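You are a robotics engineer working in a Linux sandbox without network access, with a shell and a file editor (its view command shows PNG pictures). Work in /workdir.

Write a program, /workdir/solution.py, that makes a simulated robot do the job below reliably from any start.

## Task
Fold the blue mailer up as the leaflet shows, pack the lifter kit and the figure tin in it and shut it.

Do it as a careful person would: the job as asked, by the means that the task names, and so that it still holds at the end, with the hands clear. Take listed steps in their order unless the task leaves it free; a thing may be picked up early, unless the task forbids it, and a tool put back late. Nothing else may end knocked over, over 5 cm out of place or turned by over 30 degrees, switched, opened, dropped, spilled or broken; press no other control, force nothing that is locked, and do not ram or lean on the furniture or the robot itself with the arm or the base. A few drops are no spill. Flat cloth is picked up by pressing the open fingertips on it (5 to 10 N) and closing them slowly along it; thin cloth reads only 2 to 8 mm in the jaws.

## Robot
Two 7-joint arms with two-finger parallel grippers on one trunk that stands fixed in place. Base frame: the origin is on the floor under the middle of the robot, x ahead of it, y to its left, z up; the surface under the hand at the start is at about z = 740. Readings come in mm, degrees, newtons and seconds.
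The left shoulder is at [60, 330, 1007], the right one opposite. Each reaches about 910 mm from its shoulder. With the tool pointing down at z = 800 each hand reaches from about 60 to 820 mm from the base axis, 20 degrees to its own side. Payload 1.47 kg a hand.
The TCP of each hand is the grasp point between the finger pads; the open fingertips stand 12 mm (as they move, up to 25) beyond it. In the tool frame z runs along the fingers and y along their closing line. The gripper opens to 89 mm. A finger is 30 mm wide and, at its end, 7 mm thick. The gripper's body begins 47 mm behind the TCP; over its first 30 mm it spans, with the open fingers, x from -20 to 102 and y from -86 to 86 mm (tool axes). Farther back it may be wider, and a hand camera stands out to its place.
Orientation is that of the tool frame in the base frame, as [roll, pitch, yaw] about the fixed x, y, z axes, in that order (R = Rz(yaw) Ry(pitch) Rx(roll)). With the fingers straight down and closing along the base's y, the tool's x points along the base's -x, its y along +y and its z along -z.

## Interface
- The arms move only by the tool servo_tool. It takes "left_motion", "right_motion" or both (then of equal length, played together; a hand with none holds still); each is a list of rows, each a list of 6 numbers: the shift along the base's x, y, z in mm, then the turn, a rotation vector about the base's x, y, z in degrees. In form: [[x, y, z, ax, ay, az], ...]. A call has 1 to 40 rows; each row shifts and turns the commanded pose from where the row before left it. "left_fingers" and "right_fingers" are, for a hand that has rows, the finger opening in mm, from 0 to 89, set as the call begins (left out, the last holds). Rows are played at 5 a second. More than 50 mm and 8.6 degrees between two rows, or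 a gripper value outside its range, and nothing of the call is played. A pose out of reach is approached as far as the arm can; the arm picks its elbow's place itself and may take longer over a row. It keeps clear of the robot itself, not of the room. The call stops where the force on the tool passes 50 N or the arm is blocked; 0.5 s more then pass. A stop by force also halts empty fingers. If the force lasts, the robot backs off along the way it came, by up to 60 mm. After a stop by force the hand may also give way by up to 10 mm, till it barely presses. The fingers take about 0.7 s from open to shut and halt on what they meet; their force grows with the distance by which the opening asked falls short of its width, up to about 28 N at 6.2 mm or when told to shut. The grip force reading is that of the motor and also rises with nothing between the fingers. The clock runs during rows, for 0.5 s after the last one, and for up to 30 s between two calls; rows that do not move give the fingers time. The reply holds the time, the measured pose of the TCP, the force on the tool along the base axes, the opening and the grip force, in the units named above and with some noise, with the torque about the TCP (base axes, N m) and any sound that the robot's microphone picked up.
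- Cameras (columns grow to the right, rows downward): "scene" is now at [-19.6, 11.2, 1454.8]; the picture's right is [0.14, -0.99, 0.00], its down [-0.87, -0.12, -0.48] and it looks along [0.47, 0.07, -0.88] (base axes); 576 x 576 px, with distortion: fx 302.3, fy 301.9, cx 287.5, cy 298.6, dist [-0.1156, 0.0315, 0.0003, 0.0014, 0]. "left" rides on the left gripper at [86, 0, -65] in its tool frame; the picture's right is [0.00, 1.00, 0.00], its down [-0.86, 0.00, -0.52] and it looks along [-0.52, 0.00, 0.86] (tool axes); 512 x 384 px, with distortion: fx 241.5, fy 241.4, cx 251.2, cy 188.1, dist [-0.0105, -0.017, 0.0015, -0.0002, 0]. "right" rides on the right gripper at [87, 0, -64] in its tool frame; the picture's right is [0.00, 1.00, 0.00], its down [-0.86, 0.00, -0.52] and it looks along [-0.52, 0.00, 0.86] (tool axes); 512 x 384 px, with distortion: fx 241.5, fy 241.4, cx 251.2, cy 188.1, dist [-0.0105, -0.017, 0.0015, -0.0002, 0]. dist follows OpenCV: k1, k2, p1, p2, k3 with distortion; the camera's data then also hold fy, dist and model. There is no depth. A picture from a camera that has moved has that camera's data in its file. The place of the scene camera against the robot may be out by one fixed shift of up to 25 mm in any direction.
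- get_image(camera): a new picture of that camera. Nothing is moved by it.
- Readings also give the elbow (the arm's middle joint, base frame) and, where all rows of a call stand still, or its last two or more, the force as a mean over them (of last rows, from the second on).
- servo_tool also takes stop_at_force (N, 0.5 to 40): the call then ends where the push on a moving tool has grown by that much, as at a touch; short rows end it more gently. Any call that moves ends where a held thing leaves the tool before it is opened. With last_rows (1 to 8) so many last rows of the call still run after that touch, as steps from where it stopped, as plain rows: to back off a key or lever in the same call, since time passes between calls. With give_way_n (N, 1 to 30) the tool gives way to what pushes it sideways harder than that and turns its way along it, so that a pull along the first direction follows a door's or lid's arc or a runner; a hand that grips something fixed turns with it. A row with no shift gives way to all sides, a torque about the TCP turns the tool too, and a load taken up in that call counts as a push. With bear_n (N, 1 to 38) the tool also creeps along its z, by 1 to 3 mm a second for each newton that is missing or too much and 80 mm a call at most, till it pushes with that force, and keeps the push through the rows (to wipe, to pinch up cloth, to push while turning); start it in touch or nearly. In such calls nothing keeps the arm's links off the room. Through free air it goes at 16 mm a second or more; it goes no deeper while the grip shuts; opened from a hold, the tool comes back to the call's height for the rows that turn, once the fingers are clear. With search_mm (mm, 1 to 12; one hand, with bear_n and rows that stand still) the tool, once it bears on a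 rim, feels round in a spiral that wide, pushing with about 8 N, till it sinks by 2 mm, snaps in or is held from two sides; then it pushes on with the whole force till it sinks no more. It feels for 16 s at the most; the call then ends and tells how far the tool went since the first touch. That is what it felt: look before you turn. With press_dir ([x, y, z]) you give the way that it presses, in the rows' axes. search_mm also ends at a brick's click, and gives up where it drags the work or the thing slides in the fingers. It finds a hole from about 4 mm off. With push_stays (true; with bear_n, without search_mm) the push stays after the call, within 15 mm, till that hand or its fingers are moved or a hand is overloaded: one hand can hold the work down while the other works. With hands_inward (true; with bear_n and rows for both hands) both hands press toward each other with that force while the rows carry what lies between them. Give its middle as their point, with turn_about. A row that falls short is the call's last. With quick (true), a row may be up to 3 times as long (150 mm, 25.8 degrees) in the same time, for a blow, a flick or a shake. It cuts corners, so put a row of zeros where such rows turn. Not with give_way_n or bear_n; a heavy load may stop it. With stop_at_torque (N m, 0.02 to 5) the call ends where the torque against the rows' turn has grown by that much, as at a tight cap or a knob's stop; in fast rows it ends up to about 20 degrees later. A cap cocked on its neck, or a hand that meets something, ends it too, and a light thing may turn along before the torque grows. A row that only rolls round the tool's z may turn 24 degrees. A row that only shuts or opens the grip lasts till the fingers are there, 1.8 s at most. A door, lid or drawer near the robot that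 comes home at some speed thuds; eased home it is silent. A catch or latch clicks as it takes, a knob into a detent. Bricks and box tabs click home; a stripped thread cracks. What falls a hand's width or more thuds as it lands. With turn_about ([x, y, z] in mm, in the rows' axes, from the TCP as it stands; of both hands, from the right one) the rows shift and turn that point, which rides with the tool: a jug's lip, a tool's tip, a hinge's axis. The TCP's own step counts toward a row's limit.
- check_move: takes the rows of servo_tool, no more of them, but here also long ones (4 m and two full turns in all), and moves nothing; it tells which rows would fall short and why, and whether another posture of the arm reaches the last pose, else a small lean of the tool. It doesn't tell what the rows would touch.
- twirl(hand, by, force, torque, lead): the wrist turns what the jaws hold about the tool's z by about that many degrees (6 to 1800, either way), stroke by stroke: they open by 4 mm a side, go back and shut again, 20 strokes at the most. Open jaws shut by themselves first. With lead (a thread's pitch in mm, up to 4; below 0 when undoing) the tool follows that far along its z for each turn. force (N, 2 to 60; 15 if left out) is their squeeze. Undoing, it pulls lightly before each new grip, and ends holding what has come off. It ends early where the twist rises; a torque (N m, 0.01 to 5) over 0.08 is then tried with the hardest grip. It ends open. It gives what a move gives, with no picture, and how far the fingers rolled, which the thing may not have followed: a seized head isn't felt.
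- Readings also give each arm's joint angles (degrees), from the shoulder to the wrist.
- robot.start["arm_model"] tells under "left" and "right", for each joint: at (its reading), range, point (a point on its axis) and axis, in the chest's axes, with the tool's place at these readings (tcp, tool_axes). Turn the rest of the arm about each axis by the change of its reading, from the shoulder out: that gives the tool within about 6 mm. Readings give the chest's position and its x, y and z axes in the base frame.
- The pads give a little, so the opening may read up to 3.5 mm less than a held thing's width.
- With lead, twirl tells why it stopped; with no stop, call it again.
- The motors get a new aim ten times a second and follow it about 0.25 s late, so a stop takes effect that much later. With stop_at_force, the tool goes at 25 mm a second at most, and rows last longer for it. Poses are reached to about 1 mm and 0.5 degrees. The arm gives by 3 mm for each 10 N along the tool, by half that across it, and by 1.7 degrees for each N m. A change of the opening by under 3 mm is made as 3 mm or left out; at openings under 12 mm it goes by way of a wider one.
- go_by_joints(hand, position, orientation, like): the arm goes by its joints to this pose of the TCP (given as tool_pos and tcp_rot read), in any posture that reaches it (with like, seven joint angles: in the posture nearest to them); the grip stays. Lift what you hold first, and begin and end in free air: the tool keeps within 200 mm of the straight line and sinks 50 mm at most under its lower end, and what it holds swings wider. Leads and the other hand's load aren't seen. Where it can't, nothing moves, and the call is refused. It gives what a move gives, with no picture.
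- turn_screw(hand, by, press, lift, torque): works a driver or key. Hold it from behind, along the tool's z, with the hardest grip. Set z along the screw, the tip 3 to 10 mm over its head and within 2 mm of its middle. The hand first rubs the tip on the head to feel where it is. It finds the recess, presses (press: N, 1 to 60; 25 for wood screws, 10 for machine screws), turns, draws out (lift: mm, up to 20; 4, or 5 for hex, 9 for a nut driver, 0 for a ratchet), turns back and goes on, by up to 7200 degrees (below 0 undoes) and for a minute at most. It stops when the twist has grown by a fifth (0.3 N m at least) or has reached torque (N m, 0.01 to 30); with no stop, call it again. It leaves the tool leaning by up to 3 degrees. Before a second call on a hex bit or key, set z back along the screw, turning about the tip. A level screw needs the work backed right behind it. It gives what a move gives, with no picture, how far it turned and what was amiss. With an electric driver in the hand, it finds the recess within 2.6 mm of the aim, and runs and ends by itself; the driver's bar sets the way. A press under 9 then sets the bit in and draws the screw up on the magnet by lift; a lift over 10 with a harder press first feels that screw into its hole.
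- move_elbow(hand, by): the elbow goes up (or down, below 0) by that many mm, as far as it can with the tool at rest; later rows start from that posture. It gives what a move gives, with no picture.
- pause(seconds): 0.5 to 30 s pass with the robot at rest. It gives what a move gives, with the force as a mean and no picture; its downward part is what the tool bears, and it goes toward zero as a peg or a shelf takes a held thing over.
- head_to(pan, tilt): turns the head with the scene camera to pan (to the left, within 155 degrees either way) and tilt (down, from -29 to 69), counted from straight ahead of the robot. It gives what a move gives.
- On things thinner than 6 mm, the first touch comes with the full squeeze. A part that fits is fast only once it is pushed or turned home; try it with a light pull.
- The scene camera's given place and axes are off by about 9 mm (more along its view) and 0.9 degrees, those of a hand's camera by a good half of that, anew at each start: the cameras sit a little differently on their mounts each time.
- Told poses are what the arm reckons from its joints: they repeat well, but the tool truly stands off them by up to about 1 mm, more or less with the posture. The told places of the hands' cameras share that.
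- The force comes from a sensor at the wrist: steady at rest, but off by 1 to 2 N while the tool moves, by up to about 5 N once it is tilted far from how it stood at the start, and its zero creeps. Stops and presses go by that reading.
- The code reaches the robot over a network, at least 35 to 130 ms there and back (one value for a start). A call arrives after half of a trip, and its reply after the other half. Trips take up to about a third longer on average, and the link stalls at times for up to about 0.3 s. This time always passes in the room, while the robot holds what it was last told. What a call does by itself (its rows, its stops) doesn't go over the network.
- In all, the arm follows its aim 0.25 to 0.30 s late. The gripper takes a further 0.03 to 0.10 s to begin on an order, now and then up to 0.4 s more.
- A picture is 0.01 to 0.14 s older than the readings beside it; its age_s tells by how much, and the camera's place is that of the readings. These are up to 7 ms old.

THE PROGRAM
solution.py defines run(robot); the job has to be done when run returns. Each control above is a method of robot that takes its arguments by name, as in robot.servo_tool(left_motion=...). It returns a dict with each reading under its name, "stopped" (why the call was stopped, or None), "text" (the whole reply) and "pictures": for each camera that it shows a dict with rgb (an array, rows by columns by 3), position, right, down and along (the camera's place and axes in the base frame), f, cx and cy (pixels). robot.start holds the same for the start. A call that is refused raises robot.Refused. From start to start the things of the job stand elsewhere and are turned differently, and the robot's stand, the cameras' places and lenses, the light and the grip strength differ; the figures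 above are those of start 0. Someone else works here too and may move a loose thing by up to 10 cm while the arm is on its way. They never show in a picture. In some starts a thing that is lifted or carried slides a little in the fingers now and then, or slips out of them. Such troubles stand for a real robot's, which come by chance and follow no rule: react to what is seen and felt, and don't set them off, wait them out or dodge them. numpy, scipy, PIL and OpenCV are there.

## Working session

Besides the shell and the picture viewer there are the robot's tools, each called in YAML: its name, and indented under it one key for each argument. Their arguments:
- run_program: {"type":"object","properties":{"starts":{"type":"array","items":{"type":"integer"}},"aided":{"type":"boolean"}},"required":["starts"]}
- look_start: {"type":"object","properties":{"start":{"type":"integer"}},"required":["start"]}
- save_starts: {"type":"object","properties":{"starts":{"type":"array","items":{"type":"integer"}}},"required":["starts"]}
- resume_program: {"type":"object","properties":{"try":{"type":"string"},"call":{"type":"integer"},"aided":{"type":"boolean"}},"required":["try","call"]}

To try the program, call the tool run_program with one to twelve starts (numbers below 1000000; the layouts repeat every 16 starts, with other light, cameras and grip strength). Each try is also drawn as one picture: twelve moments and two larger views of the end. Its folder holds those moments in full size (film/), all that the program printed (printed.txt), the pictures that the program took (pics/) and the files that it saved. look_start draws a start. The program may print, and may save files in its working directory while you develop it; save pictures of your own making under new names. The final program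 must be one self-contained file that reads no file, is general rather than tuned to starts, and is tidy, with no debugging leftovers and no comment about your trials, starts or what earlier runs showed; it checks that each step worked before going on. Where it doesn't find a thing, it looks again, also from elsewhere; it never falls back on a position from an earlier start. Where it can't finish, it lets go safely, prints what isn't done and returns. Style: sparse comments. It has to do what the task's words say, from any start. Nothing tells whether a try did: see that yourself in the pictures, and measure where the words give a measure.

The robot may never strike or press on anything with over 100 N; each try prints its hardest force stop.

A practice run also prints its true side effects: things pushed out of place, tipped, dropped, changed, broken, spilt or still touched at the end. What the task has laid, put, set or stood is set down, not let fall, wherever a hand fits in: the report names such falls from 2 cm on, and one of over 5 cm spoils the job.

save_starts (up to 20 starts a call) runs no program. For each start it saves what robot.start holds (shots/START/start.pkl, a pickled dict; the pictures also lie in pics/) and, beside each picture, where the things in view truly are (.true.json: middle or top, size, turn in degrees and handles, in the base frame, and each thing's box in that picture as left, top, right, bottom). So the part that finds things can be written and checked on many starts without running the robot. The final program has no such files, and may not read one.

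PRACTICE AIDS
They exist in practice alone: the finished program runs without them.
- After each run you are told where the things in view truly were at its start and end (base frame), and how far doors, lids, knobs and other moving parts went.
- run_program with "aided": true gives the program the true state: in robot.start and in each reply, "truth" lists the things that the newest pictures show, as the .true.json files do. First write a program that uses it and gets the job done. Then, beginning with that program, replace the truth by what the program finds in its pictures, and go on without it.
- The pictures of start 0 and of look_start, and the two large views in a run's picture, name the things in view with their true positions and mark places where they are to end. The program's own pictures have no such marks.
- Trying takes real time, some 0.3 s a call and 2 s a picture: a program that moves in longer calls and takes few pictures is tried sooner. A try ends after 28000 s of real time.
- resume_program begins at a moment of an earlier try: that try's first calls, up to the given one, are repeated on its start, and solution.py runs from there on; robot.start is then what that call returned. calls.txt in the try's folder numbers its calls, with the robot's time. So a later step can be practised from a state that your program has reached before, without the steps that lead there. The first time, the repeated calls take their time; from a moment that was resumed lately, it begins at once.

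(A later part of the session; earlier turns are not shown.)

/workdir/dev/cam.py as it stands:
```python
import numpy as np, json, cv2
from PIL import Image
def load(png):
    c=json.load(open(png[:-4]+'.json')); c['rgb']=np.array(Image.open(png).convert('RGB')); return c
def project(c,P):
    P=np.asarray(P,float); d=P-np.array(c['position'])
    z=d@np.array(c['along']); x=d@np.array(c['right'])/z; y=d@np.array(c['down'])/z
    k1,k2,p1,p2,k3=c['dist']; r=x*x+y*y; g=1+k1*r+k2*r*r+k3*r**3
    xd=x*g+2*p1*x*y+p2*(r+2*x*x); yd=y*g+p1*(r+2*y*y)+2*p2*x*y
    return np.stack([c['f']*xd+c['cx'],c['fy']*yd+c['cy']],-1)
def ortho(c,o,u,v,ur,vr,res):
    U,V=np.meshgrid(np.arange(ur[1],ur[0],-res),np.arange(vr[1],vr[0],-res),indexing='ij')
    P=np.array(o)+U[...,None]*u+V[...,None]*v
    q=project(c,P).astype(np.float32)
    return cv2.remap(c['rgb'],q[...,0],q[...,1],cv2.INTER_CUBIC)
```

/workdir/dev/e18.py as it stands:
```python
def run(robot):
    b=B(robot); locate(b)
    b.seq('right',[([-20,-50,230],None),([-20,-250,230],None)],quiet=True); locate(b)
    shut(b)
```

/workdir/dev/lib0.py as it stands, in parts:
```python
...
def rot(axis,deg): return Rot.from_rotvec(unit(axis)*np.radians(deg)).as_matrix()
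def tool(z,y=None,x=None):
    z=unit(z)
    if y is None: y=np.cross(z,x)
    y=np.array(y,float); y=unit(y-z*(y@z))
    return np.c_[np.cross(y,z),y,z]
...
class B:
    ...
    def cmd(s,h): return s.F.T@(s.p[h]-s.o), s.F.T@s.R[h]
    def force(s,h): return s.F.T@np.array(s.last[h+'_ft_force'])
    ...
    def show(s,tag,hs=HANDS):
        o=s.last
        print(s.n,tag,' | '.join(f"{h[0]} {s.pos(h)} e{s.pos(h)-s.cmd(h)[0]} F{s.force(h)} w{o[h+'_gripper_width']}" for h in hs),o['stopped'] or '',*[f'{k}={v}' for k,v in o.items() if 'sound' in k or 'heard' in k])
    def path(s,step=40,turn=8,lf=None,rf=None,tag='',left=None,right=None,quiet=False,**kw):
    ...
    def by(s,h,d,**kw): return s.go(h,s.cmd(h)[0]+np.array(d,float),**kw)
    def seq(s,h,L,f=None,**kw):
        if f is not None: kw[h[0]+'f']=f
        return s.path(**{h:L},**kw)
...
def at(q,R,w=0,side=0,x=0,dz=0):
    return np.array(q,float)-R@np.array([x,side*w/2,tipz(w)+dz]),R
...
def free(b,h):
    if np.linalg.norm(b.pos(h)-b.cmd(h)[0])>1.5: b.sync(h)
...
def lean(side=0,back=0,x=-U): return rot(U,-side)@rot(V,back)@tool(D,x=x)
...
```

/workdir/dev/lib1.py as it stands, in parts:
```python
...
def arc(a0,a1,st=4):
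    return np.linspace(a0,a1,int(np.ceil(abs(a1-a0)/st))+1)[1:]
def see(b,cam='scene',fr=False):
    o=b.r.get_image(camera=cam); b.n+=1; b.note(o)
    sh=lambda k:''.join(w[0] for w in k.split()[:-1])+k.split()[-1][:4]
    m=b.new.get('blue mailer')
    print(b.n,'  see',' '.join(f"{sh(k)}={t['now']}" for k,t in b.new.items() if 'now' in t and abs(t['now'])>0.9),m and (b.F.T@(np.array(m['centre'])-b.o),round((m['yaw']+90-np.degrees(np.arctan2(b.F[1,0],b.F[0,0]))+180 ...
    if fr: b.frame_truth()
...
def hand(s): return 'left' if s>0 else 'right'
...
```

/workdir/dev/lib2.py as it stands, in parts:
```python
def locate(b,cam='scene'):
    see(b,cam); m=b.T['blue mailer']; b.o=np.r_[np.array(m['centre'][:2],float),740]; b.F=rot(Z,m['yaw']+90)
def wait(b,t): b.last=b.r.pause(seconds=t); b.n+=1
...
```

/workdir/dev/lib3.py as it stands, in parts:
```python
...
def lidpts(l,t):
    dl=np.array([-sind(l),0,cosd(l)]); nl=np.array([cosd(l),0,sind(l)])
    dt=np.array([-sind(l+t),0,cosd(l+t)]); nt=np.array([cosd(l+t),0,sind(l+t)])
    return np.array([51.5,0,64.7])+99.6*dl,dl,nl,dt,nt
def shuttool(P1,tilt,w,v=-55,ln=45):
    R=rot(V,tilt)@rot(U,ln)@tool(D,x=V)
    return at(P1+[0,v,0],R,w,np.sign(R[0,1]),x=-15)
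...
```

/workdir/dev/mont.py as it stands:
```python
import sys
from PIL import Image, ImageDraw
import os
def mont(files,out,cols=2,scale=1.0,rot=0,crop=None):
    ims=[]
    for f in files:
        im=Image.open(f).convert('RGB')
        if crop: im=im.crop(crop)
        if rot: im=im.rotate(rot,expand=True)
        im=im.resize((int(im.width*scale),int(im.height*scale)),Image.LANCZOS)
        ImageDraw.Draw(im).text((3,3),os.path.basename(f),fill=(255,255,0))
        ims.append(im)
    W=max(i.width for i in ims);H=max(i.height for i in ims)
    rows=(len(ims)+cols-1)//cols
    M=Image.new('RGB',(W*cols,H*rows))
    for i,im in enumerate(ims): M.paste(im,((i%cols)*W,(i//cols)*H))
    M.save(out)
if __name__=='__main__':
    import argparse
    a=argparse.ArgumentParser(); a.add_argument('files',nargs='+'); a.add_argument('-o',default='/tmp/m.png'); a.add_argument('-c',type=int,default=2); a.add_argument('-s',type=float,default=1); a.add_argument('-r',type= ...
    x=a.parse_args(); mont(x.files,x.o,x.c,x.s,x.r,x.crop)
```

```bash
cd /workdir; head -10 runs/045_start9/printed.txt | cut -c1-220; sed -n '232,262p' runs/045_start9/calls.txt | tr '\n' ';'; ls runs/045_start9/pics | grep -v json | tr '\n' ' '; python3 dev/mont.py $(ls runs/045_start9/pics/*scene.png | tail -10 | head -9) -c 3 -s 2.4 --crop 130 130 370 330
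```

```text
1   see rlwing=88.3 lid=-50.0 tflap=72.9 rwtop=91.1 llwing=89.1 fwall=90.2 lwtop=93.1 bwall=90.8 riwall=88.2 rowall=89.6 rfear=89.4 rbear=89.5 (array([396., 114., 741.]), np.float64(2.0), 0)
3   see llwing=89.1 lwtop=93.1 lowall=89.6 liwall=86.2 lfear=89.5 rlwing=88.3 rwtop=91.1 rowall=89.6 rfear=89.4 lid=-50.0 riwall=88.2 tflap=72.9 (array([0., 0., 1.]), np.float64(0.0), 0)
6 hold l [  1.  102.2  84. ] e[0. 0. 0.] F[-2.1  2.9  6.8] w0.0 
7   see lwtop=93.0 lowall=89.6 liwall=86.4 lfear=89.5 llwing=89.0 bwall=90.7 fwall=90.2 lid=-50.4 tflap=72.9 rwtop=91.1 riwall=88.2 rbear=89.5 (array([-0.2, -5. ,  1. ]), np.float64(0.0), 0)
9   see lwtop=92.9 rlwing=90.7 lowall=90.4 liwall=86.4 lfear=90.0 tflap=82.2 lid=-66.3 llwing=89.0 bwall=91.1 fwall=90.2 rwtop=91.1 rbear=89.5 (array([ 0.8, -7. ,  1. ]), np.float64(0.0), 0)
10 0 r [ 14.5 -55.9 166. ] e[ 0.5 -0.1 -0.4] F[ 0.9  0.4 -0.4] w79.2 
11   see lwtop=92.9 lowall=90.4 liwall=86.5 tflap=78.6 lfear=90.0 rlwing=88.2 llwing=89.0 lid=-5.4 rwtop=91.1 bwall=91.2 fwall=90.2 riwall=88.3 (array([-3.2, -6.9,  1. ]), np.float64(-2.0), 0)
12 45 r [-45.5 -55.5 148.3] e[0.8 0.3 0.7] F[ 1.1 -0.5 -0.2] w79.2 
13   see lwtop=92.9 llwing=89.0 lowall=90.4 liwall=86.5 tflap=78.6 lfear=90.0 rlwing=88.2 lid=38.7 rwtop=91.1 rfear=89.5 bwall=91.2 riwall=88.3 (array([-3.2, -6.9,  1. ]), np.float64(-2.0), 0)
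14 w r [-33.8 -59.4 156.2] e[0.7 0.5 0.1] F[ 1.  -0.  -0.2] w55.5 
232 386.1 s get_image;233 388.2 s servo_tool;234 388.2 s get_image;235 390.6 s servo_tool;236 392.8 s servo_tool;237 393.6 s servo_tool;238 393.7 s get_image;239 397.1 s servo_tool;240 397.2 s get_image;241 400.4 s servo_tool;242 400.4 s get_image;243 404.0 s servo_tool;244 404.1 s get_image;245 405.4 s servo_tool;246 405.5 s get_image;247 409.1 s servo_tool;248 409.1 s get_image;249 411.5 s servo_tool;250 411.6 s get_image;251 413.7 s servo_tool;252 413.8 s get_image;253 416.4 s servo_tool;254 416.4 s get_image;255 417.8 s servo_tool;256 421.3 s pause;257 421.4 s get_image;258 424.0 s servo_tool;259 424.1 s get_image;273_right.png 274_scene.png 276_scene.png 280_scene.png 282_scene.png 284_scene.png 286_scene.png 288_scene.png 290_scene.png 292_scene.png 294_scene.png 296_scene.png 299_scene.png 301_scene.png 
```

View /tmp/m.png

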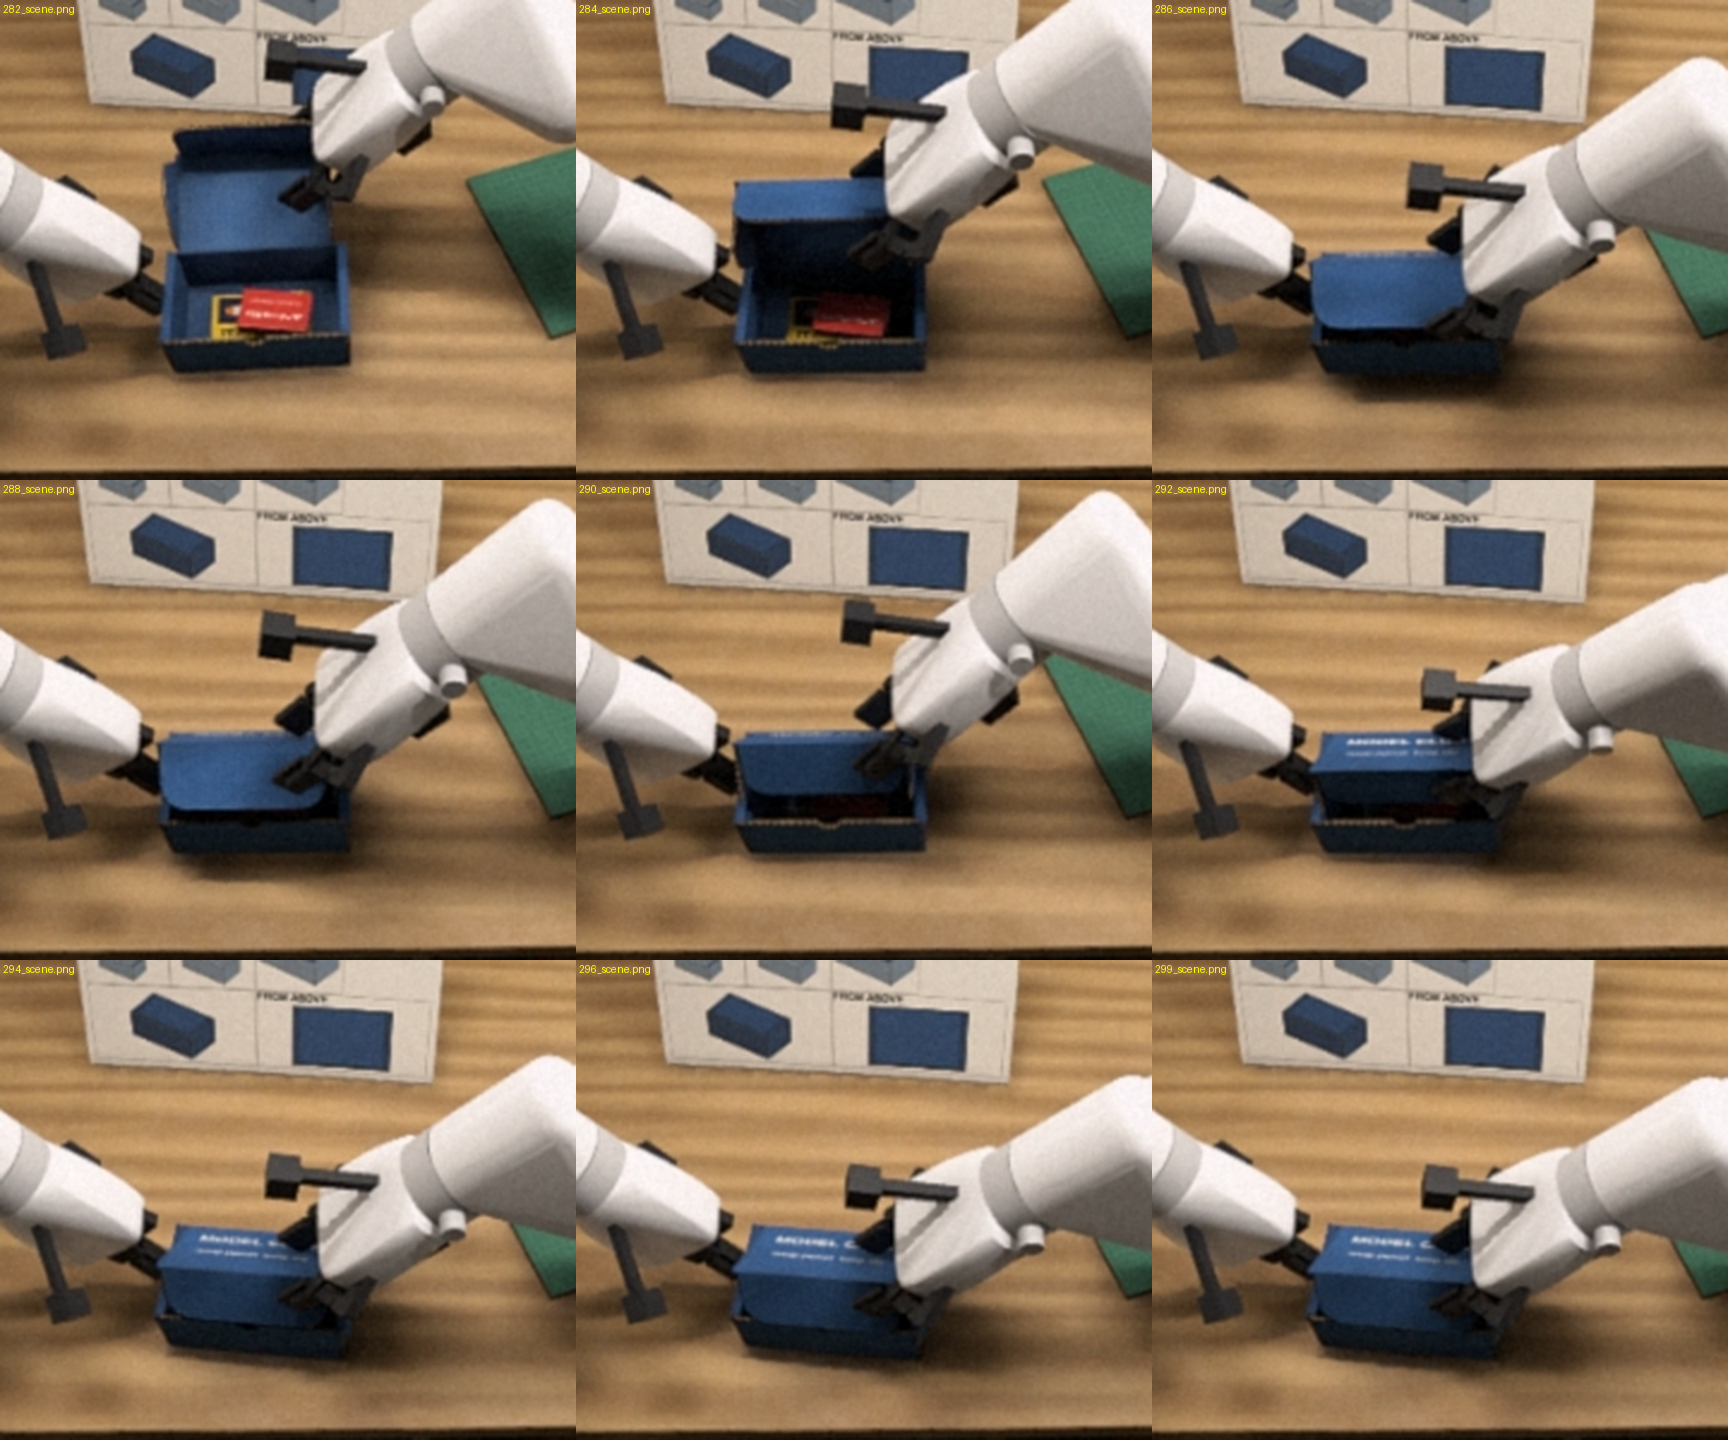

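```bash
cd /workdir; python3 - <<'E'
s=open('dev/lib3.py').read()
s=s[:s.index('def shuttool')]
s+='''def hold_corner(b,s=1,N=15):
    h=hand(s); Rh=lean(60*s); w=10
    up_=np.sign(Rh[2,1])
    P=lambda v,z:at([0,s*v,z],Rh,w,up_)
    b.seq(h,[P(150,130),P(100,68.7)],f=w,quiet=True); free(b,h)
    b.seq(h,[P(82.7,68.7)],step=4,quiet=True)
    b.by(h,[0,0,-7],stop_at_force=2,step=1.5,quiet=True)
    b.by(h,[0,0,0],bear_n=N,push_stays=True,press_dir=D,tag='hold'); wait(b,1); b.show('held'); locate(b)
def lidtool(l,r1,w,tilt,out=0,v=-15):
    H,dl,nl,_,_=lidpts(l,0); R=rot(V,-tilt)@tool(D,x=V)
    return at(H-r1*dl+(1.5+out)*nl+[0,v,0],R,w,np.sign(R[0,1]))
def wedge(l,t,r1=38,r2=30):
    H,dl,nl,dt,nt=lidpts(l,t); y=(1.5*nl-r1*dl)-(r2*dt+1.5*nt); w=np.linalg.norm(y)
    return lidtool(l,r1,w,np.degrees(np.arctan2(y[2],y[0]))),w
def shut(b):
    hold_corner(b); h='right'; R=lean()
    def pt(l,out=0):
        H,dl,nl,_,_=lidpts(l,0)
        return at((H+[2+out,0,-15] if l<0 else H-15*dl+1.5*nl)+[0,-15,0],R,x=15)
    p,_=pt(-52,12)
    b.seq(h,[([40,-150,240],tool(D,x=V-U)),([p[0],p[1],240],R),(p,R)],f=0,quiet=True); see(b)
    b.seq(h,[pt(l) for l in arc(-52,76,4)],tag='76'); wait(b,3); see(b)
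    b.seq(h,[pt(l) for l in arc(76,10,8)]+[(pt(10)[0]+[0,0,60],R)],quiet=True); locate(b)
    print('----',b.n)
    l0=b.T['lid']['now']; p,R=lidtool(l0,22,80,0,8)
    b.seq(h,[(p+[0,0,50],R),(p,R)],f=80,quiet=True); see(b)
    b.seq(h,[lidtool(l,np.interp(l,[l0,48],[22,38]),80,np.interp(l,[l0,48],[0,-14])) for l in arc(l0,48,3)],tag='48'); see(b)
    for t in (68,85,102,118):
        pr,w=wedge(48,t); b.seq(h,[pr]*2,f=w,tag=f't{t} w{w:.0f}'); see(b)
    b.seq(h,[wedge(l,118)[0] for l in arc(48,67,2)],tag='in'); see(b)
    b.seq(h,[wedge(68,100)[0]]*2,f=wedge(68,100)[1],tag='open'); see(b)
    b.seq(h,[lidtool(70,38,60,0)]*2,f=60,tag='open'); see(b)
    print('----',b.n)
    b.seq(h,[lidtool(l,38,60,-5) for l in arc(70,90,2)],stop_at_force=10,tag='90'); see(b)
    b.by(h,[0,0,-4],step=1,stop_at_force=10,tag='press'); wait(b,3); see(b)
    b.by(h,[0,0,30],step=3,tag='up'); see(b)
'''
open('dev/lib3.py','w').write(s)
E
cat dev/lib0.py dev/lib1.py dev/lib2.py dev/lib3.py dev/e18.py > solution.py
```

```text
(no output)
```

resume_program:
  try: "044_start9"
  call: 231
  aided: true

```text
start 9: the program ran to its end; ended at 440 s after 41 calls; force stops 0; side effects: swap box left roll is still touched; picture: runs/046_start9/film.png
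truly, at the start (base frame, mm): blue mailer middle [391.0, 98.0, 741.0], turned -96.0 degrees; lifter kit middle [457.0, -238.0, 759.0], turned 113.0 degrees; blue mailer inside top [395.0, 98.0, 743.0], turned -96.0 degrees; figure tin middle [551.0, -204.0, 758.0], turned 106.0 degrees; swap goods board middle [504.0, -221.0, 745.0], turned 110.0 degrees; blue mailer right inner wall middle [372.0, -90.0, 741.0], turned to -0.0 degrees (shut 90.0, open 0.0); blue mailer back wall middle [473.0, 90.0, 741.0], turned to -0.0 degrees (shut 90.0, open 0.0); blue mailer left back ear middle [483.0, 197.0, 741.0], turned to 0.0 degrees (shut 90.0, open 0.0); blue mailer left outer wall middle [403.0, 218.0, 741.0], turned to -0.0 degrees (shut 90.0, open 0.0); blue mailer right wall top middle [375.0, -56.0, 741.0], turned to -0.0 degrees (shut 90.0, open 0.0); blue mailer right back ear middle [461.0, -17.0, 741.0], turned to 0.0 degrees (shut 90.0, open 0.0); blue mailer left wall top middle [406.0, 252.0, 741.0], turned to -0.0 degrees (shut 90.0, open 0.0); blue mailer right lid wing middle [544.0, -18.0, 741.0], turned to 0.0 degrees (shut 90.0, open 0.0); blue mailer lid middle [554.0, 82.0, 741.0], turned to -0.0 degrees (shut 90.0, open 0.0); blue mailer left lid wing middle [564.0, 181.0, 741.0], turned to 0.0 degrees (shut 90.0, open 0.0); blue mailer right outer wall middle [379.0, -21.0, 741.0], turned to -0.0 degrees (shut 90.0, open 0.0)
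truly, at the end (base frame, mm): blue mailer middle [396.0, 112.0, 741.0], turned -88.0 degrees; lifter kit middle [395.0, 111.0, 752.0], turned 92.0 degrees; blue mailer inside top [400.0, 112.0, 743.0], turned -88.0 degrees; figure tin middle [391.0, 94.0, 770.0], turned 84.0 degrees; blue mailer left wall top middle [392.0, 196.0, 804.0], turned to 93.1 degrees (shut 90.0, open 0.0); blue mailer left outer wall middle [392.0, 200.0, 773.0], turned to 90.1 degrees (shut 90.0, open 0.0); blue mailer left lid wing middle [394.0, 189.0, 779.0], turned to 89.1 degrees (shut 90.0, open 0.0); blue mailer left inner wall middle [392.0, 193.0, 773.0], turned to 86.2 degrees (shut 90.0, open 0.0); blue mailer left front ear middle [363.0, 195.0, 772.0], turned to 89.6 degrees (shut 90.0, open 0.0); blue mailer lid middle [396.0, 112.0, 802.0], turned to 91.4 degrees (shut 90.0, open 0.0); blue mailer front wall middle [344.0, 110.0, 773.0], turned to 89.2 degrees (shut 90.0, open 0.0); blue mailer tuck flap middle [347.0, 110.0, 772.0], turned to 88.2 degrees (shut 90.0, open 0.0); blue mailer right wall top middle [399.0, 26.0, 804.0], turned to 91.1 degrees (shut 90.0, open 0.0); blue mailer right lid wing middle [400.0, 34.0, 779.0], turned to 89.1 degrees (shut 90.0, open 0.0); blue mailer right front ear middle [370.0, 25.0, 772.0], turned to 89.4 degrees (shut 90.0, open 0.0); blue mailer right inner wall middle [399.0, 30.0, 774.0], turned to 88.3 degrees (shut 90.0, open 0.0)
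truly, parts that move: blue mailer right inner wall turns from 90 (shut) to 0 (open) degrees: -0 at the start, -0 to 88.3 on the way, 88.3 at the end; blue mailer back wall turns from 90 (shut) to 0 (open) degrees: -0 at the start, -0 to 91.2 on the way, 89.4 at the end; blue mailer left back ear turns from 90 (shut) to 0 (open) degrees: 0 at the start, 0 to 0 on the way, 0 at the end; blue mailer left outer wall turns from 90 (shut) to 0 (open) degrees: -0 at the start, -0 to 90.4 on the way, 90.1 at the end; blue mailer right wall top turns from 90 (shut) to 0 (open) degrees: -0 at the start, -0 to 91.1 on the way, 91.1 at the end; blue mailer right back ear turns from 90 (shut) to 0 (open) degrees: 0 at the start, 0 to 89.5 on the way, 89.5 at the end; blue mailer left wall top turns from 90 (shut) to 0 (open) degrees: -0 at the start, -0 to 93.1 on the way, 93.1 at the end; blue mailer right lid wing turns from 90 (shut) to 0 (open) degrees: 0 at the start, 0 to 89.1 on the way, 89.1 at the end
ng=89.0 tflap=73.0 lowall=90.1 liwall=86.2 lid=44.6 rlwing=88.2 rwtop=91.1 fwall=90.2 riwall=88.3 bwall=91.2 rfear=89.5 (array([0., 0., 1.]), np.float64(0.0), 0)
23 t85 w52 r [-16.9 -14.7 131.8] e[0.3 0.3 0.1] F[-1.  -0.1  0.6] w51.9 
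24   see lwtop=93.1 llwing=89.0 tflap=85.8 lowall=90.1 liwall=86.2 lid=46.7 rlwing=88.2 rwtop=91.1 fwall=90.2 riwall=88.3 bwall=90.8 rfear=89.5 (array([0., 0., 1.]), np.float64(0.0), 0)
25 t102 w46 r [-16.3 -14.6 130. ] e[0.2 0.4 0.1] F[-1.5  1.1  1.1] w45.6 
26   see lwtop=93.1 llwing=89.0 tflap=100.6 lowall=90.1 lid=48.9 liwall=86.2 rlwing=88.2 rwtop=91.1 fwall=90.2 riwall=88.3 bwall=90.2 rfear=89.4 (array([0., 0., 1.]), np.float64(0.0), 0)
27 t118 w38 r [-15.3 -14.7 129.1] e[-0.3  0.3  0.3] F[-2.6  0.6  1.4] w38.7 
28   see lwtop=93.1 llwing=89.0 tflap=115.0 lowall=90.0 lid=49.8 liwall=86.2 rlwing=88.2 rwtop=91.1 fwall=90.2 riwall=88.3 bwall=89.4 rfear=89.4 (array([0., 0., 1.]), np.float64(0.0), 0)
29 in r [-31.1 -14.7 104.3] e[1.2 0.3 0.6] F[0.8 0.7 0.7] w38.1 
30   see lwtop=93.1 tflap=121.2 llwing=89.0 lid=63.1 lowall=90.1 liwall=86.2 fwall=90.2 rlwing=88.5 rwtop=91.1 rfear=89.4 riwall=88.3 rowall=89.6 (array([0., 0., 1.]), np.float64(0.0), 0)
31 open r [-34.2 -15.1 102.8] e[ 0.7 -0.1 -0. ] F[ 1.5 -0.3  0.7] w47.1 
32   see lwtop=93.1 tflap=106.2 llwing=89.0 lowall=90.1 lid=64.5 liwall=86.2 fwall=90.0 rlwing=88.5 rwtop=91.1 rfear=89.4 riwall=88.3 rowall=89.6 (array([0., 0., 1.]), np.float64(0.0), 0)
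33 open r [-35.  -15.2 108.3] e[ 0.9 -0.2  0.2] F[ 1.5 -0.4  1.4] w60.3 
34   see lwtop=93.1 llwing=89.0 tflap=105.7 lowall=90.1 liwall=86.2 lid=66.2 fwall=89.9 rlwing=88.5 rwtop=91.1 rfear=89.4 riwall=88.3 rowall=89.6 (array([0., 0., 1.]), np.float64(0.0), 0)
---- 34
35 90 r [-37.2 -14.9  91. ] e[0.9 0.1 1.3] F[-0.3 -0.6  3.9] w60.3 
36   see lwtop=93.1 llwing=89.1 lowall=90.1 lid=87.4 liwall=86.2 tflap=92.2 fwall=89.2 rwtop=91.1 rlwing=89.0 rfear=89.4 riwall=88.3 rowall=89.6 (array([0., 0., 1.]), np.float64(0.0), 0)
37 press r [-37.5 -14.9  86.8] e[0.6 0.1 1.1] F[-0.3 -0.5  3.6] w60.3 
39   see lwtop=93.1 lowall=90.1 llwing=89.1 lid=91.5 liwall=86.2 fwall=89.2 tflap=88.1 rwtop=91.1 rlwing=89.1 rfear=89.4 riwall=88.3 rowall=89.6 (array([0., 0., 1.]), np.float64(0.0), 0)
40 up r [-37.5 -14.9 115.6] e[ 0.6  0.1 -0.1] F[-0.3 -0.2  0. ] w60.0 
41   see lwtop=93.1 lowall=90.1 llwing=89.1 liwall=86.2 lid=91.4 fwall=89.2 tflap=88.2 rwtop=91.1 rlwing=89.1 rfear=89.4 riwall=88.3 rowall=89.6 (array([0., 0., 1.]), np.float64(0.0), 0)
```

```bash
cd /workdir; cat > dev/p.py <<'E'
import sys,re,glob
d=sorted(glob.glob('/workdir/runs/*'))[-1]; keys=sys.argv[1].split(',')
for l in open(d+'/printed.txt'):
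    l=l.rstrip()
    if ' see ' in l:
        l=re.sub(r' (\w+)=[-\d.]+',lambda m:m.group(0) if m.group(1) in keys else '',l).replace('array','').replace('np.float64','')
    print(l[:200])
E
python3 dev/p.py lid,tflap,llwing,rlwing
```

```text
1   see rlwing=88.3 lid=-50.0 tflap=72.9 llwing=89.1 (([396., 114., 741.]), (2.0), 0)
3   see llwing=89.1 rlwing=88.3 lid=-50.0 tflap=72.9 (([0., 0., 1.]), (0.0), 0)
7 hold l [ -0.4 106.   72.5] e[0. 0. 0.] F[-2.7  0.4  9.5] w10.8
8 held l [ -0.3 106.2  71.8] e[ 0.1  0.2 -0.7] F[-3.   1.  15.9] w12.0 | r [ -19.5 -250.4  229.9] e[ 0.5 -0.4 -0.1] F[-0.4  0.1 -0.2] w49.2
9   see llwing=89.1 lid=-50.0 tflap=72.9 (([-0.1, -2. ,  1. ]), (0.0), 0)
11   see tflap=72.9 lid=-50.0 llwing=89.1 rlwing=88.2 (([0., 0., 1.]), (0.0), 0)
12 76 r [-15.1 -14.9 110.8] e[ 0.1  0.1 -0.2] F[ 0.5 -0.3  1.4] w0.0
14   see llwing=89.1 lid=74.3 tflap=72.9 rlwing=88.7 (([0., 0., 1.]), (0.0), 0)
16   see llwing=89.1 lid=31.6 tflap=72.9 rlwing=88.2 (([0., 0., 1.]), (0.0), 0)
---- 16
18   see tflap=72.9 llwing=89.1 lid=31.5 rlwing=88.2 (([0., 0., 1.]), (0.0), 0)
19 48 r [-28.  -14.6 131.5] e[ 0.3  0.4 -0.3] F[ 0.2 -0.6  1. ] w80.1
20   see tflap=72.9 llwing=89.0 lid=45.4 rlwing=88.2 (([0., 0., 1.]), (0.0), 0)
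21 t68 w58 r [-16.7 -14.8 133.9] e[ 0.4  0.2 -0.2] F[0.1 0.2 0.6] w57.9
22   see llwing=89.0 tflap=73.0 lid=44.6 rlwing=88.2 (([0., 0., 1.]), (0.0), 0)
23 t85 w52 r [-16.9 -14.7 131.8] e[0.3 0.3 0.1] F[-1.  -0.1  0.6] w51.9
24   see llwing=89.0 tflap=85.8 lid=46.7 rlwing=88.2 (([0., 0., 1.]), (0.0), 0)
25 t102 w46 r [-16.3 -14.6 130. ] e[0.2 0.4 0.1] F[-1.5  1.1  1.1] w45.6
26   see llwing=89.0 tflap=100.6 lid=48.9 rlwing=88.2 (([0., 0., 1.]), (0.0), 0)
27 t118 w38 r [-15.3 -14.7 129.1] e[-0.3  0.3  0.3] F[-2.6  0.6  1.4] w38.7
28   see llwing=89.0 tflap=115.0 lid=49.8 rlwing=88.2 (([0., 0., 1.]), (0.0), 0)
29 in r [-31.1 -14.7 104.3] e[1.2 0.3 0.6] F[0.8 0.7 0.7] w38.1
30   see tflap=121.2 llwing=89.0 lid=63.1 rlwing=88.5 (([0., 0., 1.]), (0.0), 0)
31 open r [-34.2 -15.1 102.8] e[ 0.7 -0.1 -0. ] F[ 1.5 -0.3  0.7] w47.1
32   see tflap=106.2 llwing=89.0 lid=64.5 rlwing=88.5 (([0., 0., 1.]), (0.0), 0)
33 open r [-35.  -15.2 108.3] e[ 0.9 -0.2  0.2] F[ 1.5 -0.4  1.4] w60.3
34   see llwing=89.0 tflap=105.7 lid=66.2 rlwing=88.5 (([0., 0., 1.]), (0.0), 0)
---- 34
35 90 r [-37.2 -14.9  91. ] e[0.9 0.1 1.3] F[-0.3 -0.6  3.9] w60.3
36   see llwing=89.1 lid=87.4 tflap=92.2 rlwing=89.0 (([0., 0., 1.]), (0.0), 0)
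37 press r [-37.5 -14.9  86.8] e[0.6 0.1 1.1] F[-0.3 -0.5  3.6] w60.3
39   see llwing=89.1 lid=91.5 tflap=88.1 rlwing=89.1 (([0., 0., 1.]), (0.0), 0)
40 up r [-37.5 -14.9 115.6] e[ 0.6  0.1 -0.1] F[-0.3 -0.2  0. ] w60.0
41   see llwing=89.1 lid=91.4 tflap=88.2 rlwing=89.1 (([0., 0., 1.]), (0.0), 0)
```

```bash
cd /workdir; tail -1 runs/046_start9/calls.txt; cat > dev/e19.py <<'E'
def run(robot):
    b=B(robot); locate(b)
    R=tool(D,x=V)
    b.seq('right',[at([-42,0,90],R)]*3+[at([-42,0,68],R)],f=0,tag='over')
    for k in range(5):
        b.by('right',[0,0,-2],step=1,tag='press'); see(b)
        if b.force('right')[2]>14: break
    b.by('right',[0,0,40],tag='up'); see(b)
    b.path(left=[(b.cmd('left')[0]+[0,15,20],None),([0,250,200],None)],right=[([-40,-50,200],None),([0,-250,220],None)],quiet=True); wait(b,20); see(b)
E
cat dev/lib0.py dev/lib1.py dev/lib2.py dev/lib3.py dev/e19.py > solution.py
```

```text
272 440.1 s get_image
```

resume_program:
  try: "046_start9"
  call: 272
  aided: true

```text
start 9: the program ran to its end; ended at 471 s after 17 calls; force stops 0; side effects: none; picture: runs/047_start9/film.png
truly, at the start (base frame, mm): blue mailer middle [391.0, 98.0, 741.0], turned -96.0 degrees; lifter kit middle [457.0, -238.0, 759.0], turned 113.0 degrees; blue mailer inside top [395.0, 98.0, 743.0], turned -96.0 degrees; figure tin middle [551.0, -204.0, 758.0], turned 106.0 degrees; swap goods board middle [504.0, -221.0, 745.0], turned 110.0 degrees; blue mailer right inner wall middle [372.0, -90.0, 741.0], turned to -0.0 degrees (shut 90.0, open 0.0); blue mailer back wall middle [473.0, 90.0, 741.0], turned to -0.0 degrees (shut 90.0, open 0.0); blue mailer left back ear middle [483.0, 197.0, 741.0], turned to 0.0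 degrees (shut 90.0, open 0.0); blue mailer left outer wall middle [403.0, 218.0, 741.0], turned to -0.0 degrees (shut 90.0, open 0.0); blue mailer right wall top middle [375.0, -56.0, 741.0], turned to -0.0 degrees (shut 90.0, open 0.0); blue mailer right back ear middle [461.0, -17.0, 741.0], turned to 0.0 degrees (shut 90.0, open 0.0); blue mailer left wall top middle [406.0, 252.0, 741.0], turned to -0.0 degrees (shut 90.0, open 0.0); blue mailer right lid wing middle [544.0, -18.0, 741.0], turned to 0.0 degrees (shut 90.0, open 0.0); blue mailer lid middle [554.0, 82.0, 741.0], turned to -0.0 degrees (shut 90.0, open 0.0); blue mailer left lid wing middle [564.0, 181.0, 741.0], turned to 0.0 degrees (shut 90.0, open 0.0); blue mailer right outer wall middle [379.0, -21.0, 741.0], turned to -0.0 degrees (shut 90.0, open 0.0)
truly, at the end (base frame, mm): blue mailer middle [395.0, 114.0, 741.0], turned -88.0 degrees; lifter kit middle [395.0, 114.0, 752.0], turned 93.0 degrees; blue mailer inside top [399.0, 114.0, 743.0], turned -88.0 degrees; figure tin middle [391.0, 97.0, 770.0], turned 84.0 degrees; blue mailer left wall top middle [392.0, 199.0, 804.0], turned to 93.1 degrees (shut 90.0, open 0.0); blue mailer left outer wall middle [392.0, 203.0, 773.0], turned to 89.6 degrees (shut 90.0, open 0.0); blue mailer right wall top middle [399.0, 29.0, 804.0], turned to 91.1 degrees (shut 90.0, open 0.0); blue mailer left lid wing middle [394.0, 192.0, 779.0], turned to 89.1 degrees (shut 90.0, open 0.0); blue mailer left inner wall middle [392.0, 196.0, 773.0], turned to 86.2 degrees (shut 90.0, open 0.0); blue mailer right outer wall middle [399.0, 26.0, 773.0], turned to 89.6 degrees (shut 90.0, open 0.0); swap goods board middle [504.0, -221.0, 745.0], turned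 110.0 degrees; blue mailer right lid wing middle [400.0, 37.0, 779.0], turned to 89.1 degrees (shut 90.0, open 0.0); blue mailer right inner wall middle [399.0, 33.0, 774.0], turned to 88.3 degrees (shut 90.0, open 0.0); blue mailer lid middle [396.0, 114.0, 802.0], turned to 91.4 degrees (shut 90.0, open 0.0); blue mailer back wall middle [446.0, 116.0, 773.0], turned to 91.2 degrees (shut 90.0, open 0.0); blue mailer tuck flap middle [346.0, 112.0, 772.0], turned to 88.1 degrees (shut 90.0, open 0.0)
truly, parts that move: blue mailer right inner wall turns from 90 (shut) to 0 (open) degrees: -0 at the start, -0 to 88.3 on the way, 88.3 at the end; blue mailer back wall turns from 90 (shut) to 0 (open) degrees: -0 at the start, -0 to 91.2 on the way, 91.2 at the end; blue mailer left back ear turns from 90 (shut) to 0 (open) degrees: 0 at the start, 0 to 0 on the way, 0 at the end; blue mailer left outer wall turns from 90 (shut) to 0 (open) degrees: -0 at the start, -0 to 90.4 on the way, 89.6 at the end; blue mailer right wall top turns from 90 (shut) to 0 (open) degrees: -0 at the start, -0 to 91.1 on the way, 91.1 at the end; blue mailer right back ear turns from 90 (shut) to 0 (open) degrees: 0 at the start, 0 to 89.5 on the way, 89.5 at the end; blue mailer left wall top turns from 90 (shut) to 0 (open) degrees: -0 at the start, -0 to 93.1 on the way, 93.1 at the end; blue mailer right lid wing turns from 90 (shut) to 0 (open) degrees: 0 at the start, 0 to 89.1 on the way, 89.1 at the end
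1   see lwtop=93.1 lowall=90.1 llwing=89.1 liwall=86.2 lid=91.4 fwall=89.2 tflap=88.2 rwtop=91.1 rlwing=89.1 rfear=89.4 riwall=88.3 rowall=89.6 (array([396., 112., 741.]), np.float64(2.0), 0)
2 over r [-41.6   0.7  92.4] e[0.4 0.7 0. ] F[-0.2  0.1 -0.4] w0.0 
3 press r [-42.1   0.3  89.6] e[-0.1  0.3 -0.8] F[-0.2  0.1  0. ] w0.0 
4   see lwtop=93.1 lowall=90.1 llwing=89.1 liwall=86.2 lid=91.3 fwall=89.2 tflap=88.3 rwtop=91.1 rlwing=89.0 rfear=89.4 riwall=88.3 bwall=91.2 (array([0., 0., 1.]), np.float64(0.0), 0)
5 press r [-42.    0.2  87.5] e[-0.   0.2 -0.9] F[-0.2 -0.2 -0.4] w0.0 
6   see lwtop=93.1 lowall=90.1 llwing=89.1 liwall=86.2 lid=91.3 fwall=89.2 tflap=88.3 rwtop=91.1 rlwing=89.0 rfear=89.4 riwall=88.3 bwall=91.2 (array([0., 0., 1.]), np.float64(0.0), 0)
7 press r [-42.    0.4  86.2] e[-0.   0.4 -0.2] F[-0.6 -0.5  0.9] w0.0 
8   see lwtop=93.1 lowall=90.1 llwing=89.1 liwall=86.2 lid=91.4 fwall=89.2 tflap=88.2 rwtop=91.1 rlwing=89.1 rfear=89.4 riwall=88.3 bwall=91.2 (array([0., 0., 1.]), np.float64(0.0), 0)
9 press r [-41.9   0.4  86. ] e[0.1 0.4 1.6] F[-0.9 -1.3  3.3] w0.0 
10   see lwtop=93.1 lowall=90.1 llwing=89.1 liwall=86.2 lid=91.5 fwall=89.2 tflap=88.1 rwtop=91.1 rlwing=89.1 rfear=89.4 riwall=88.3 bwall=91.2 (array([0., 0., 1.]), np.float64(0.0), 0)
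11 press r [-41.9   0.5  85.9] e[0.1 0.5 3.5] F[-2.3 -3.1  7.4] w0.0 
12   see lwtop=93.1 lowall=90.1 llwing=89.1 liwall=86.2 lid=91.5 fwall=89.2 tflap=88.1 rwtop=91.1 rlwing=89.1 rfear=89.4 riwall=88.3 bwall=91.2 (array([0., 0., 1.]), np.float64(0.0), 0)
13 up r [-41.7   0.5 122.1] e[ 0.3  0.5 -0.3] F[-0.2  0.1 -0.1] w0.0 
14   see lwtop=93.1 lowall=90.0 llwing=89.1 liwall=86.2 lid=91.5 fwall=89.2 tflap=88.1 rwtop=91.1 rlwing=89.1 rfear=89.4 bwall=91.2 riwall=88.3 (array([0., 0., 1.]), np.float64(0.0), 0)
17   see lwtop=93.1 lowall=89.6 rwtop=91.1 llwing=89.1 liwall=86.2 rowall=89.6 rlwing=89.1 riwall=88.3 rfear=89.4 rbear=89.5 lid=91.4 (array([-0.9,  2. ,  1. ]), np.float64(0.0), 0)
```

```bash
cd /workdir; python3 dev/p.py lid,tflap,fwall,bwall
```

```text
1   see lid=91.4 fwall=89.2 tflap=88.2 (([396., 112., 741.]), (2.0), 0)
2 over r [-41.6   0.7  92.4] e[0.4 0.7 0. ] F[-0.2  0.1 -0.4] w0.0
3 press r [-42.1   0.3  89.6] e[-0.1  0.3 -0.8] F[-0.2  0.1  0. ] w0.0
4   see lid=91.3 fwall=89.2 tflap=88.3 bwall=91.2 (([0., 0., 1.]), (0.0), 0)
5 press r [-42.    0.2  87.5] e[-0.   0.2 -0.9] F[-0.2 -0.2 -0.4] w0.0
6   see lid=91.3 fwall=89.2 tflap=88.3 bwall=91.2 (([0., 0., 1.]), (0.0), 0)
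7 press r [-42.    0.4  86.2] e[-0.   0.4 -0.2] F[-0.6 -0.5  0.9] w0.0
8   see lid=91.4 fwall=89.2 tflap=88.2 bwall=91.2 (([0., 0., 1.]), (0.0), 0)
9 press r [-41.9   0.4  86. ] e[0.1 0.4 1.6] F[-0.9 -1.3  3.3] w0.0
10   see lid=91.5 fwall=89.2 tflap=88.1 bwall=91.2 (([0., 0., 1.]), (0.0), 0)
11 press r [-41.9   0.5  85.9] e[0.1 0.5 3.5] F[-2.3 -3.1  7.4] w0.0
12   see lid=91.5 fwall=89.2 tflap=88.1 bwall=91.2 (([0., 0., 1.]), (0.0), 0)
13 up r [-41.7   0.5 122.1] e[ 0.3  0.5 -0.3] F[-0.2  0.1 -0.1] w0.0
14   see lid=91.5 fwall=89.2 tflap=88.1 bwall=91.2 (([0., 0., 1.]), (0.0), 0)
17   see lid=91.4 (([-0.9,  2. ,  1. ]), (0.0), 0)
```

```bash
cd /workdir; cat > /tmp/o.py <<'E'
import sys; sys.path.insert(0,'dev')
from cam import *
ims=[]
for s in range(16):
    c=load(f'shots/{s}/pics/000_scene.png')
    im=ortho(c,[0,0,740],np.array([1.,0,0]),np.array([0,1.,0]),(100,900),(-500,650),2.5).copy()
    for x in range(100,900,100): cv2.line(im,(0,int((900-x)/2.5)),(8,int((900-x)/2.5)),(255,255,0),1)
    for y in range(-500,650,100): cv2.line(im,(int((650-y)/2.5),312),(int((650-y)/2.5),320),(255,255,0) if y else (255,0,0),1)
    cv2.putText(im,str(s),(12,20),0,0.7,(255,255,255),2); ims.append(im)
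Image.fromarray(np.vstack([np.hstack(ims[i*4:i*4+4]) for i in range(4)])).save('/tmp/m.png')
E
python3 /tmp/o.py; grep -l leaflet shots/*/pics/*.true.json | wc -l; python3 - <<'E'
import json,glob
for s in range(16):
    T={}
    for f in glob.glob(f'/workdir/shots/{s}/pics/*.true.json'):
        for t in json.load(open(f))['things']: T[t['name']]=t
    print(s,[(k[:8],T[k]['centre'],T[k]['size'],T[k]['yaw']) for k in ('mailer leaflet','lifter kit','figure tin') if k in T])
E
```

```text
6
0 [('mailer l', [749.0, 142.0, 873.0], [420.0, 193.0, 265.0], -105.0), ('lifter k', [471.0, -110.0, 759.0], [100.0, 52.0, 19.0], -58.0), ('figure t', [384.0, -159.0, 758.0], [70.0, 44.0, 17.0], -65.0)]
1 [('lifter k', [430.0, -341.0, 759.0], [100.0, 52.0, 19.0], -107.0), ('figure t', [336.0, -307.0, 758.0], [70.0, 44.0, 17.0], -114.0)]
2 [('lifter k', [397.0, -107.0, 759.0], [100.0, 52.0, 19.0], -2.0), ('figure t', [389.0, -207.0, 758.0], [70.0, 44.0, 17.0], -9.0)]
3 [('lifter k', [479.0, -245.0, 759.0], [100.0, 52.0, 19.0], -9.0), ('figure t', [459.0, -343.0, 758.0], [70.0, 44.0, 17.0], -16.0)]
4 [('lifter k', [379.0, -351.0, 759.0], [100.0, 52.0, 19.0], 169.0), ('figure t', [402.0, -254.0, 758.0], [70.0, 44.0, 17.0], 162.0)]
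5 [('lifter k', [552.0, -245.0, 759.0], [100.0, 52.0, 19.0], -133.0), ('figure t', [482.0, -173.0, 758.0], [70.0, 44.0, 17.0], -140.0)]
6 [('lifter k', [507.0, -256.0, 759.0], [100.0, 52.0, 19.0], -118.0), ('figure t', [421.0, -204.0, 758.0], [70.0, 44.0, 17.0], -125.0)]
7 [('lifter k', [426.0, -217.0, 759.0], [100.0, 52.0, 19.0], 106.0), ('figure t', [524.0, -196.0, 758.0], [70.0, 44.0, 17.0], 99.0)]
8 [('lifter k', [434.0, -287.0, 759.0], [100.0, 52.0, 19.0], 78.0), ('figure t', [530.0, -313.0, 758.0], [70.0, 44.0, 17.0], 71.0)]
9 [('lifter k', [457.0, -238.0, 759.0], [100.0, 52.0, 19.0], 113.0), ('figure t', [551.0, -204.0, 758.0], [70.0, 44.0, 17.0], 106.0)]
10 [('lifter k', [467.0, -132.0, 759.0], [100.0, 52.0, 19.0], 11.0), ('figure t', [481.0, -231.0, 758.0], [70.0, 44.0, 17.0], 4.0)]
11 [('lifter k', [441.0, -127.0, 759.0], [100.0, 52.0, 19.0], 41.0), ('figure t', [502.0, -205.0, 758.0], [70.0, 44.0, 17.0], 34.0)]
12 [('lifter k', [455.0, -86.0, 759.0], [100.0, 52.0, 19.0], 32.0), ('figure t', [503.0, -174.0, 758.0], [70.0, 44.0, 17.0], 25.0)]
13 [('lifter k', [513.0, -136.0, 759.0], [100.0, 52.0, 19.0], 17.0), ('figure t', [537.0, -234.0, 758.0], [70.0, 44.0, 17.0], 10.0)]
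14 [('lifter k', [373.0, -216.0, 759.0], [100.0, 52.0, 19.0], 80.0), ('figure t', [471.0, -239.0, 758.0], [70.0, 44.0, 17.0], 73.0)]
15 [('mailer l', [747.0, 169.0, 873.0], [420.0, 193.0, 265.0], -86.0), ('lifter k', [394.0, -345.0, 759.0], [100.0, 52.0, 19.0], -117.0), ('figure t', [308.0, -295.0, 758.0], [70.0, 44.0, 17.0], -124.0)]
```

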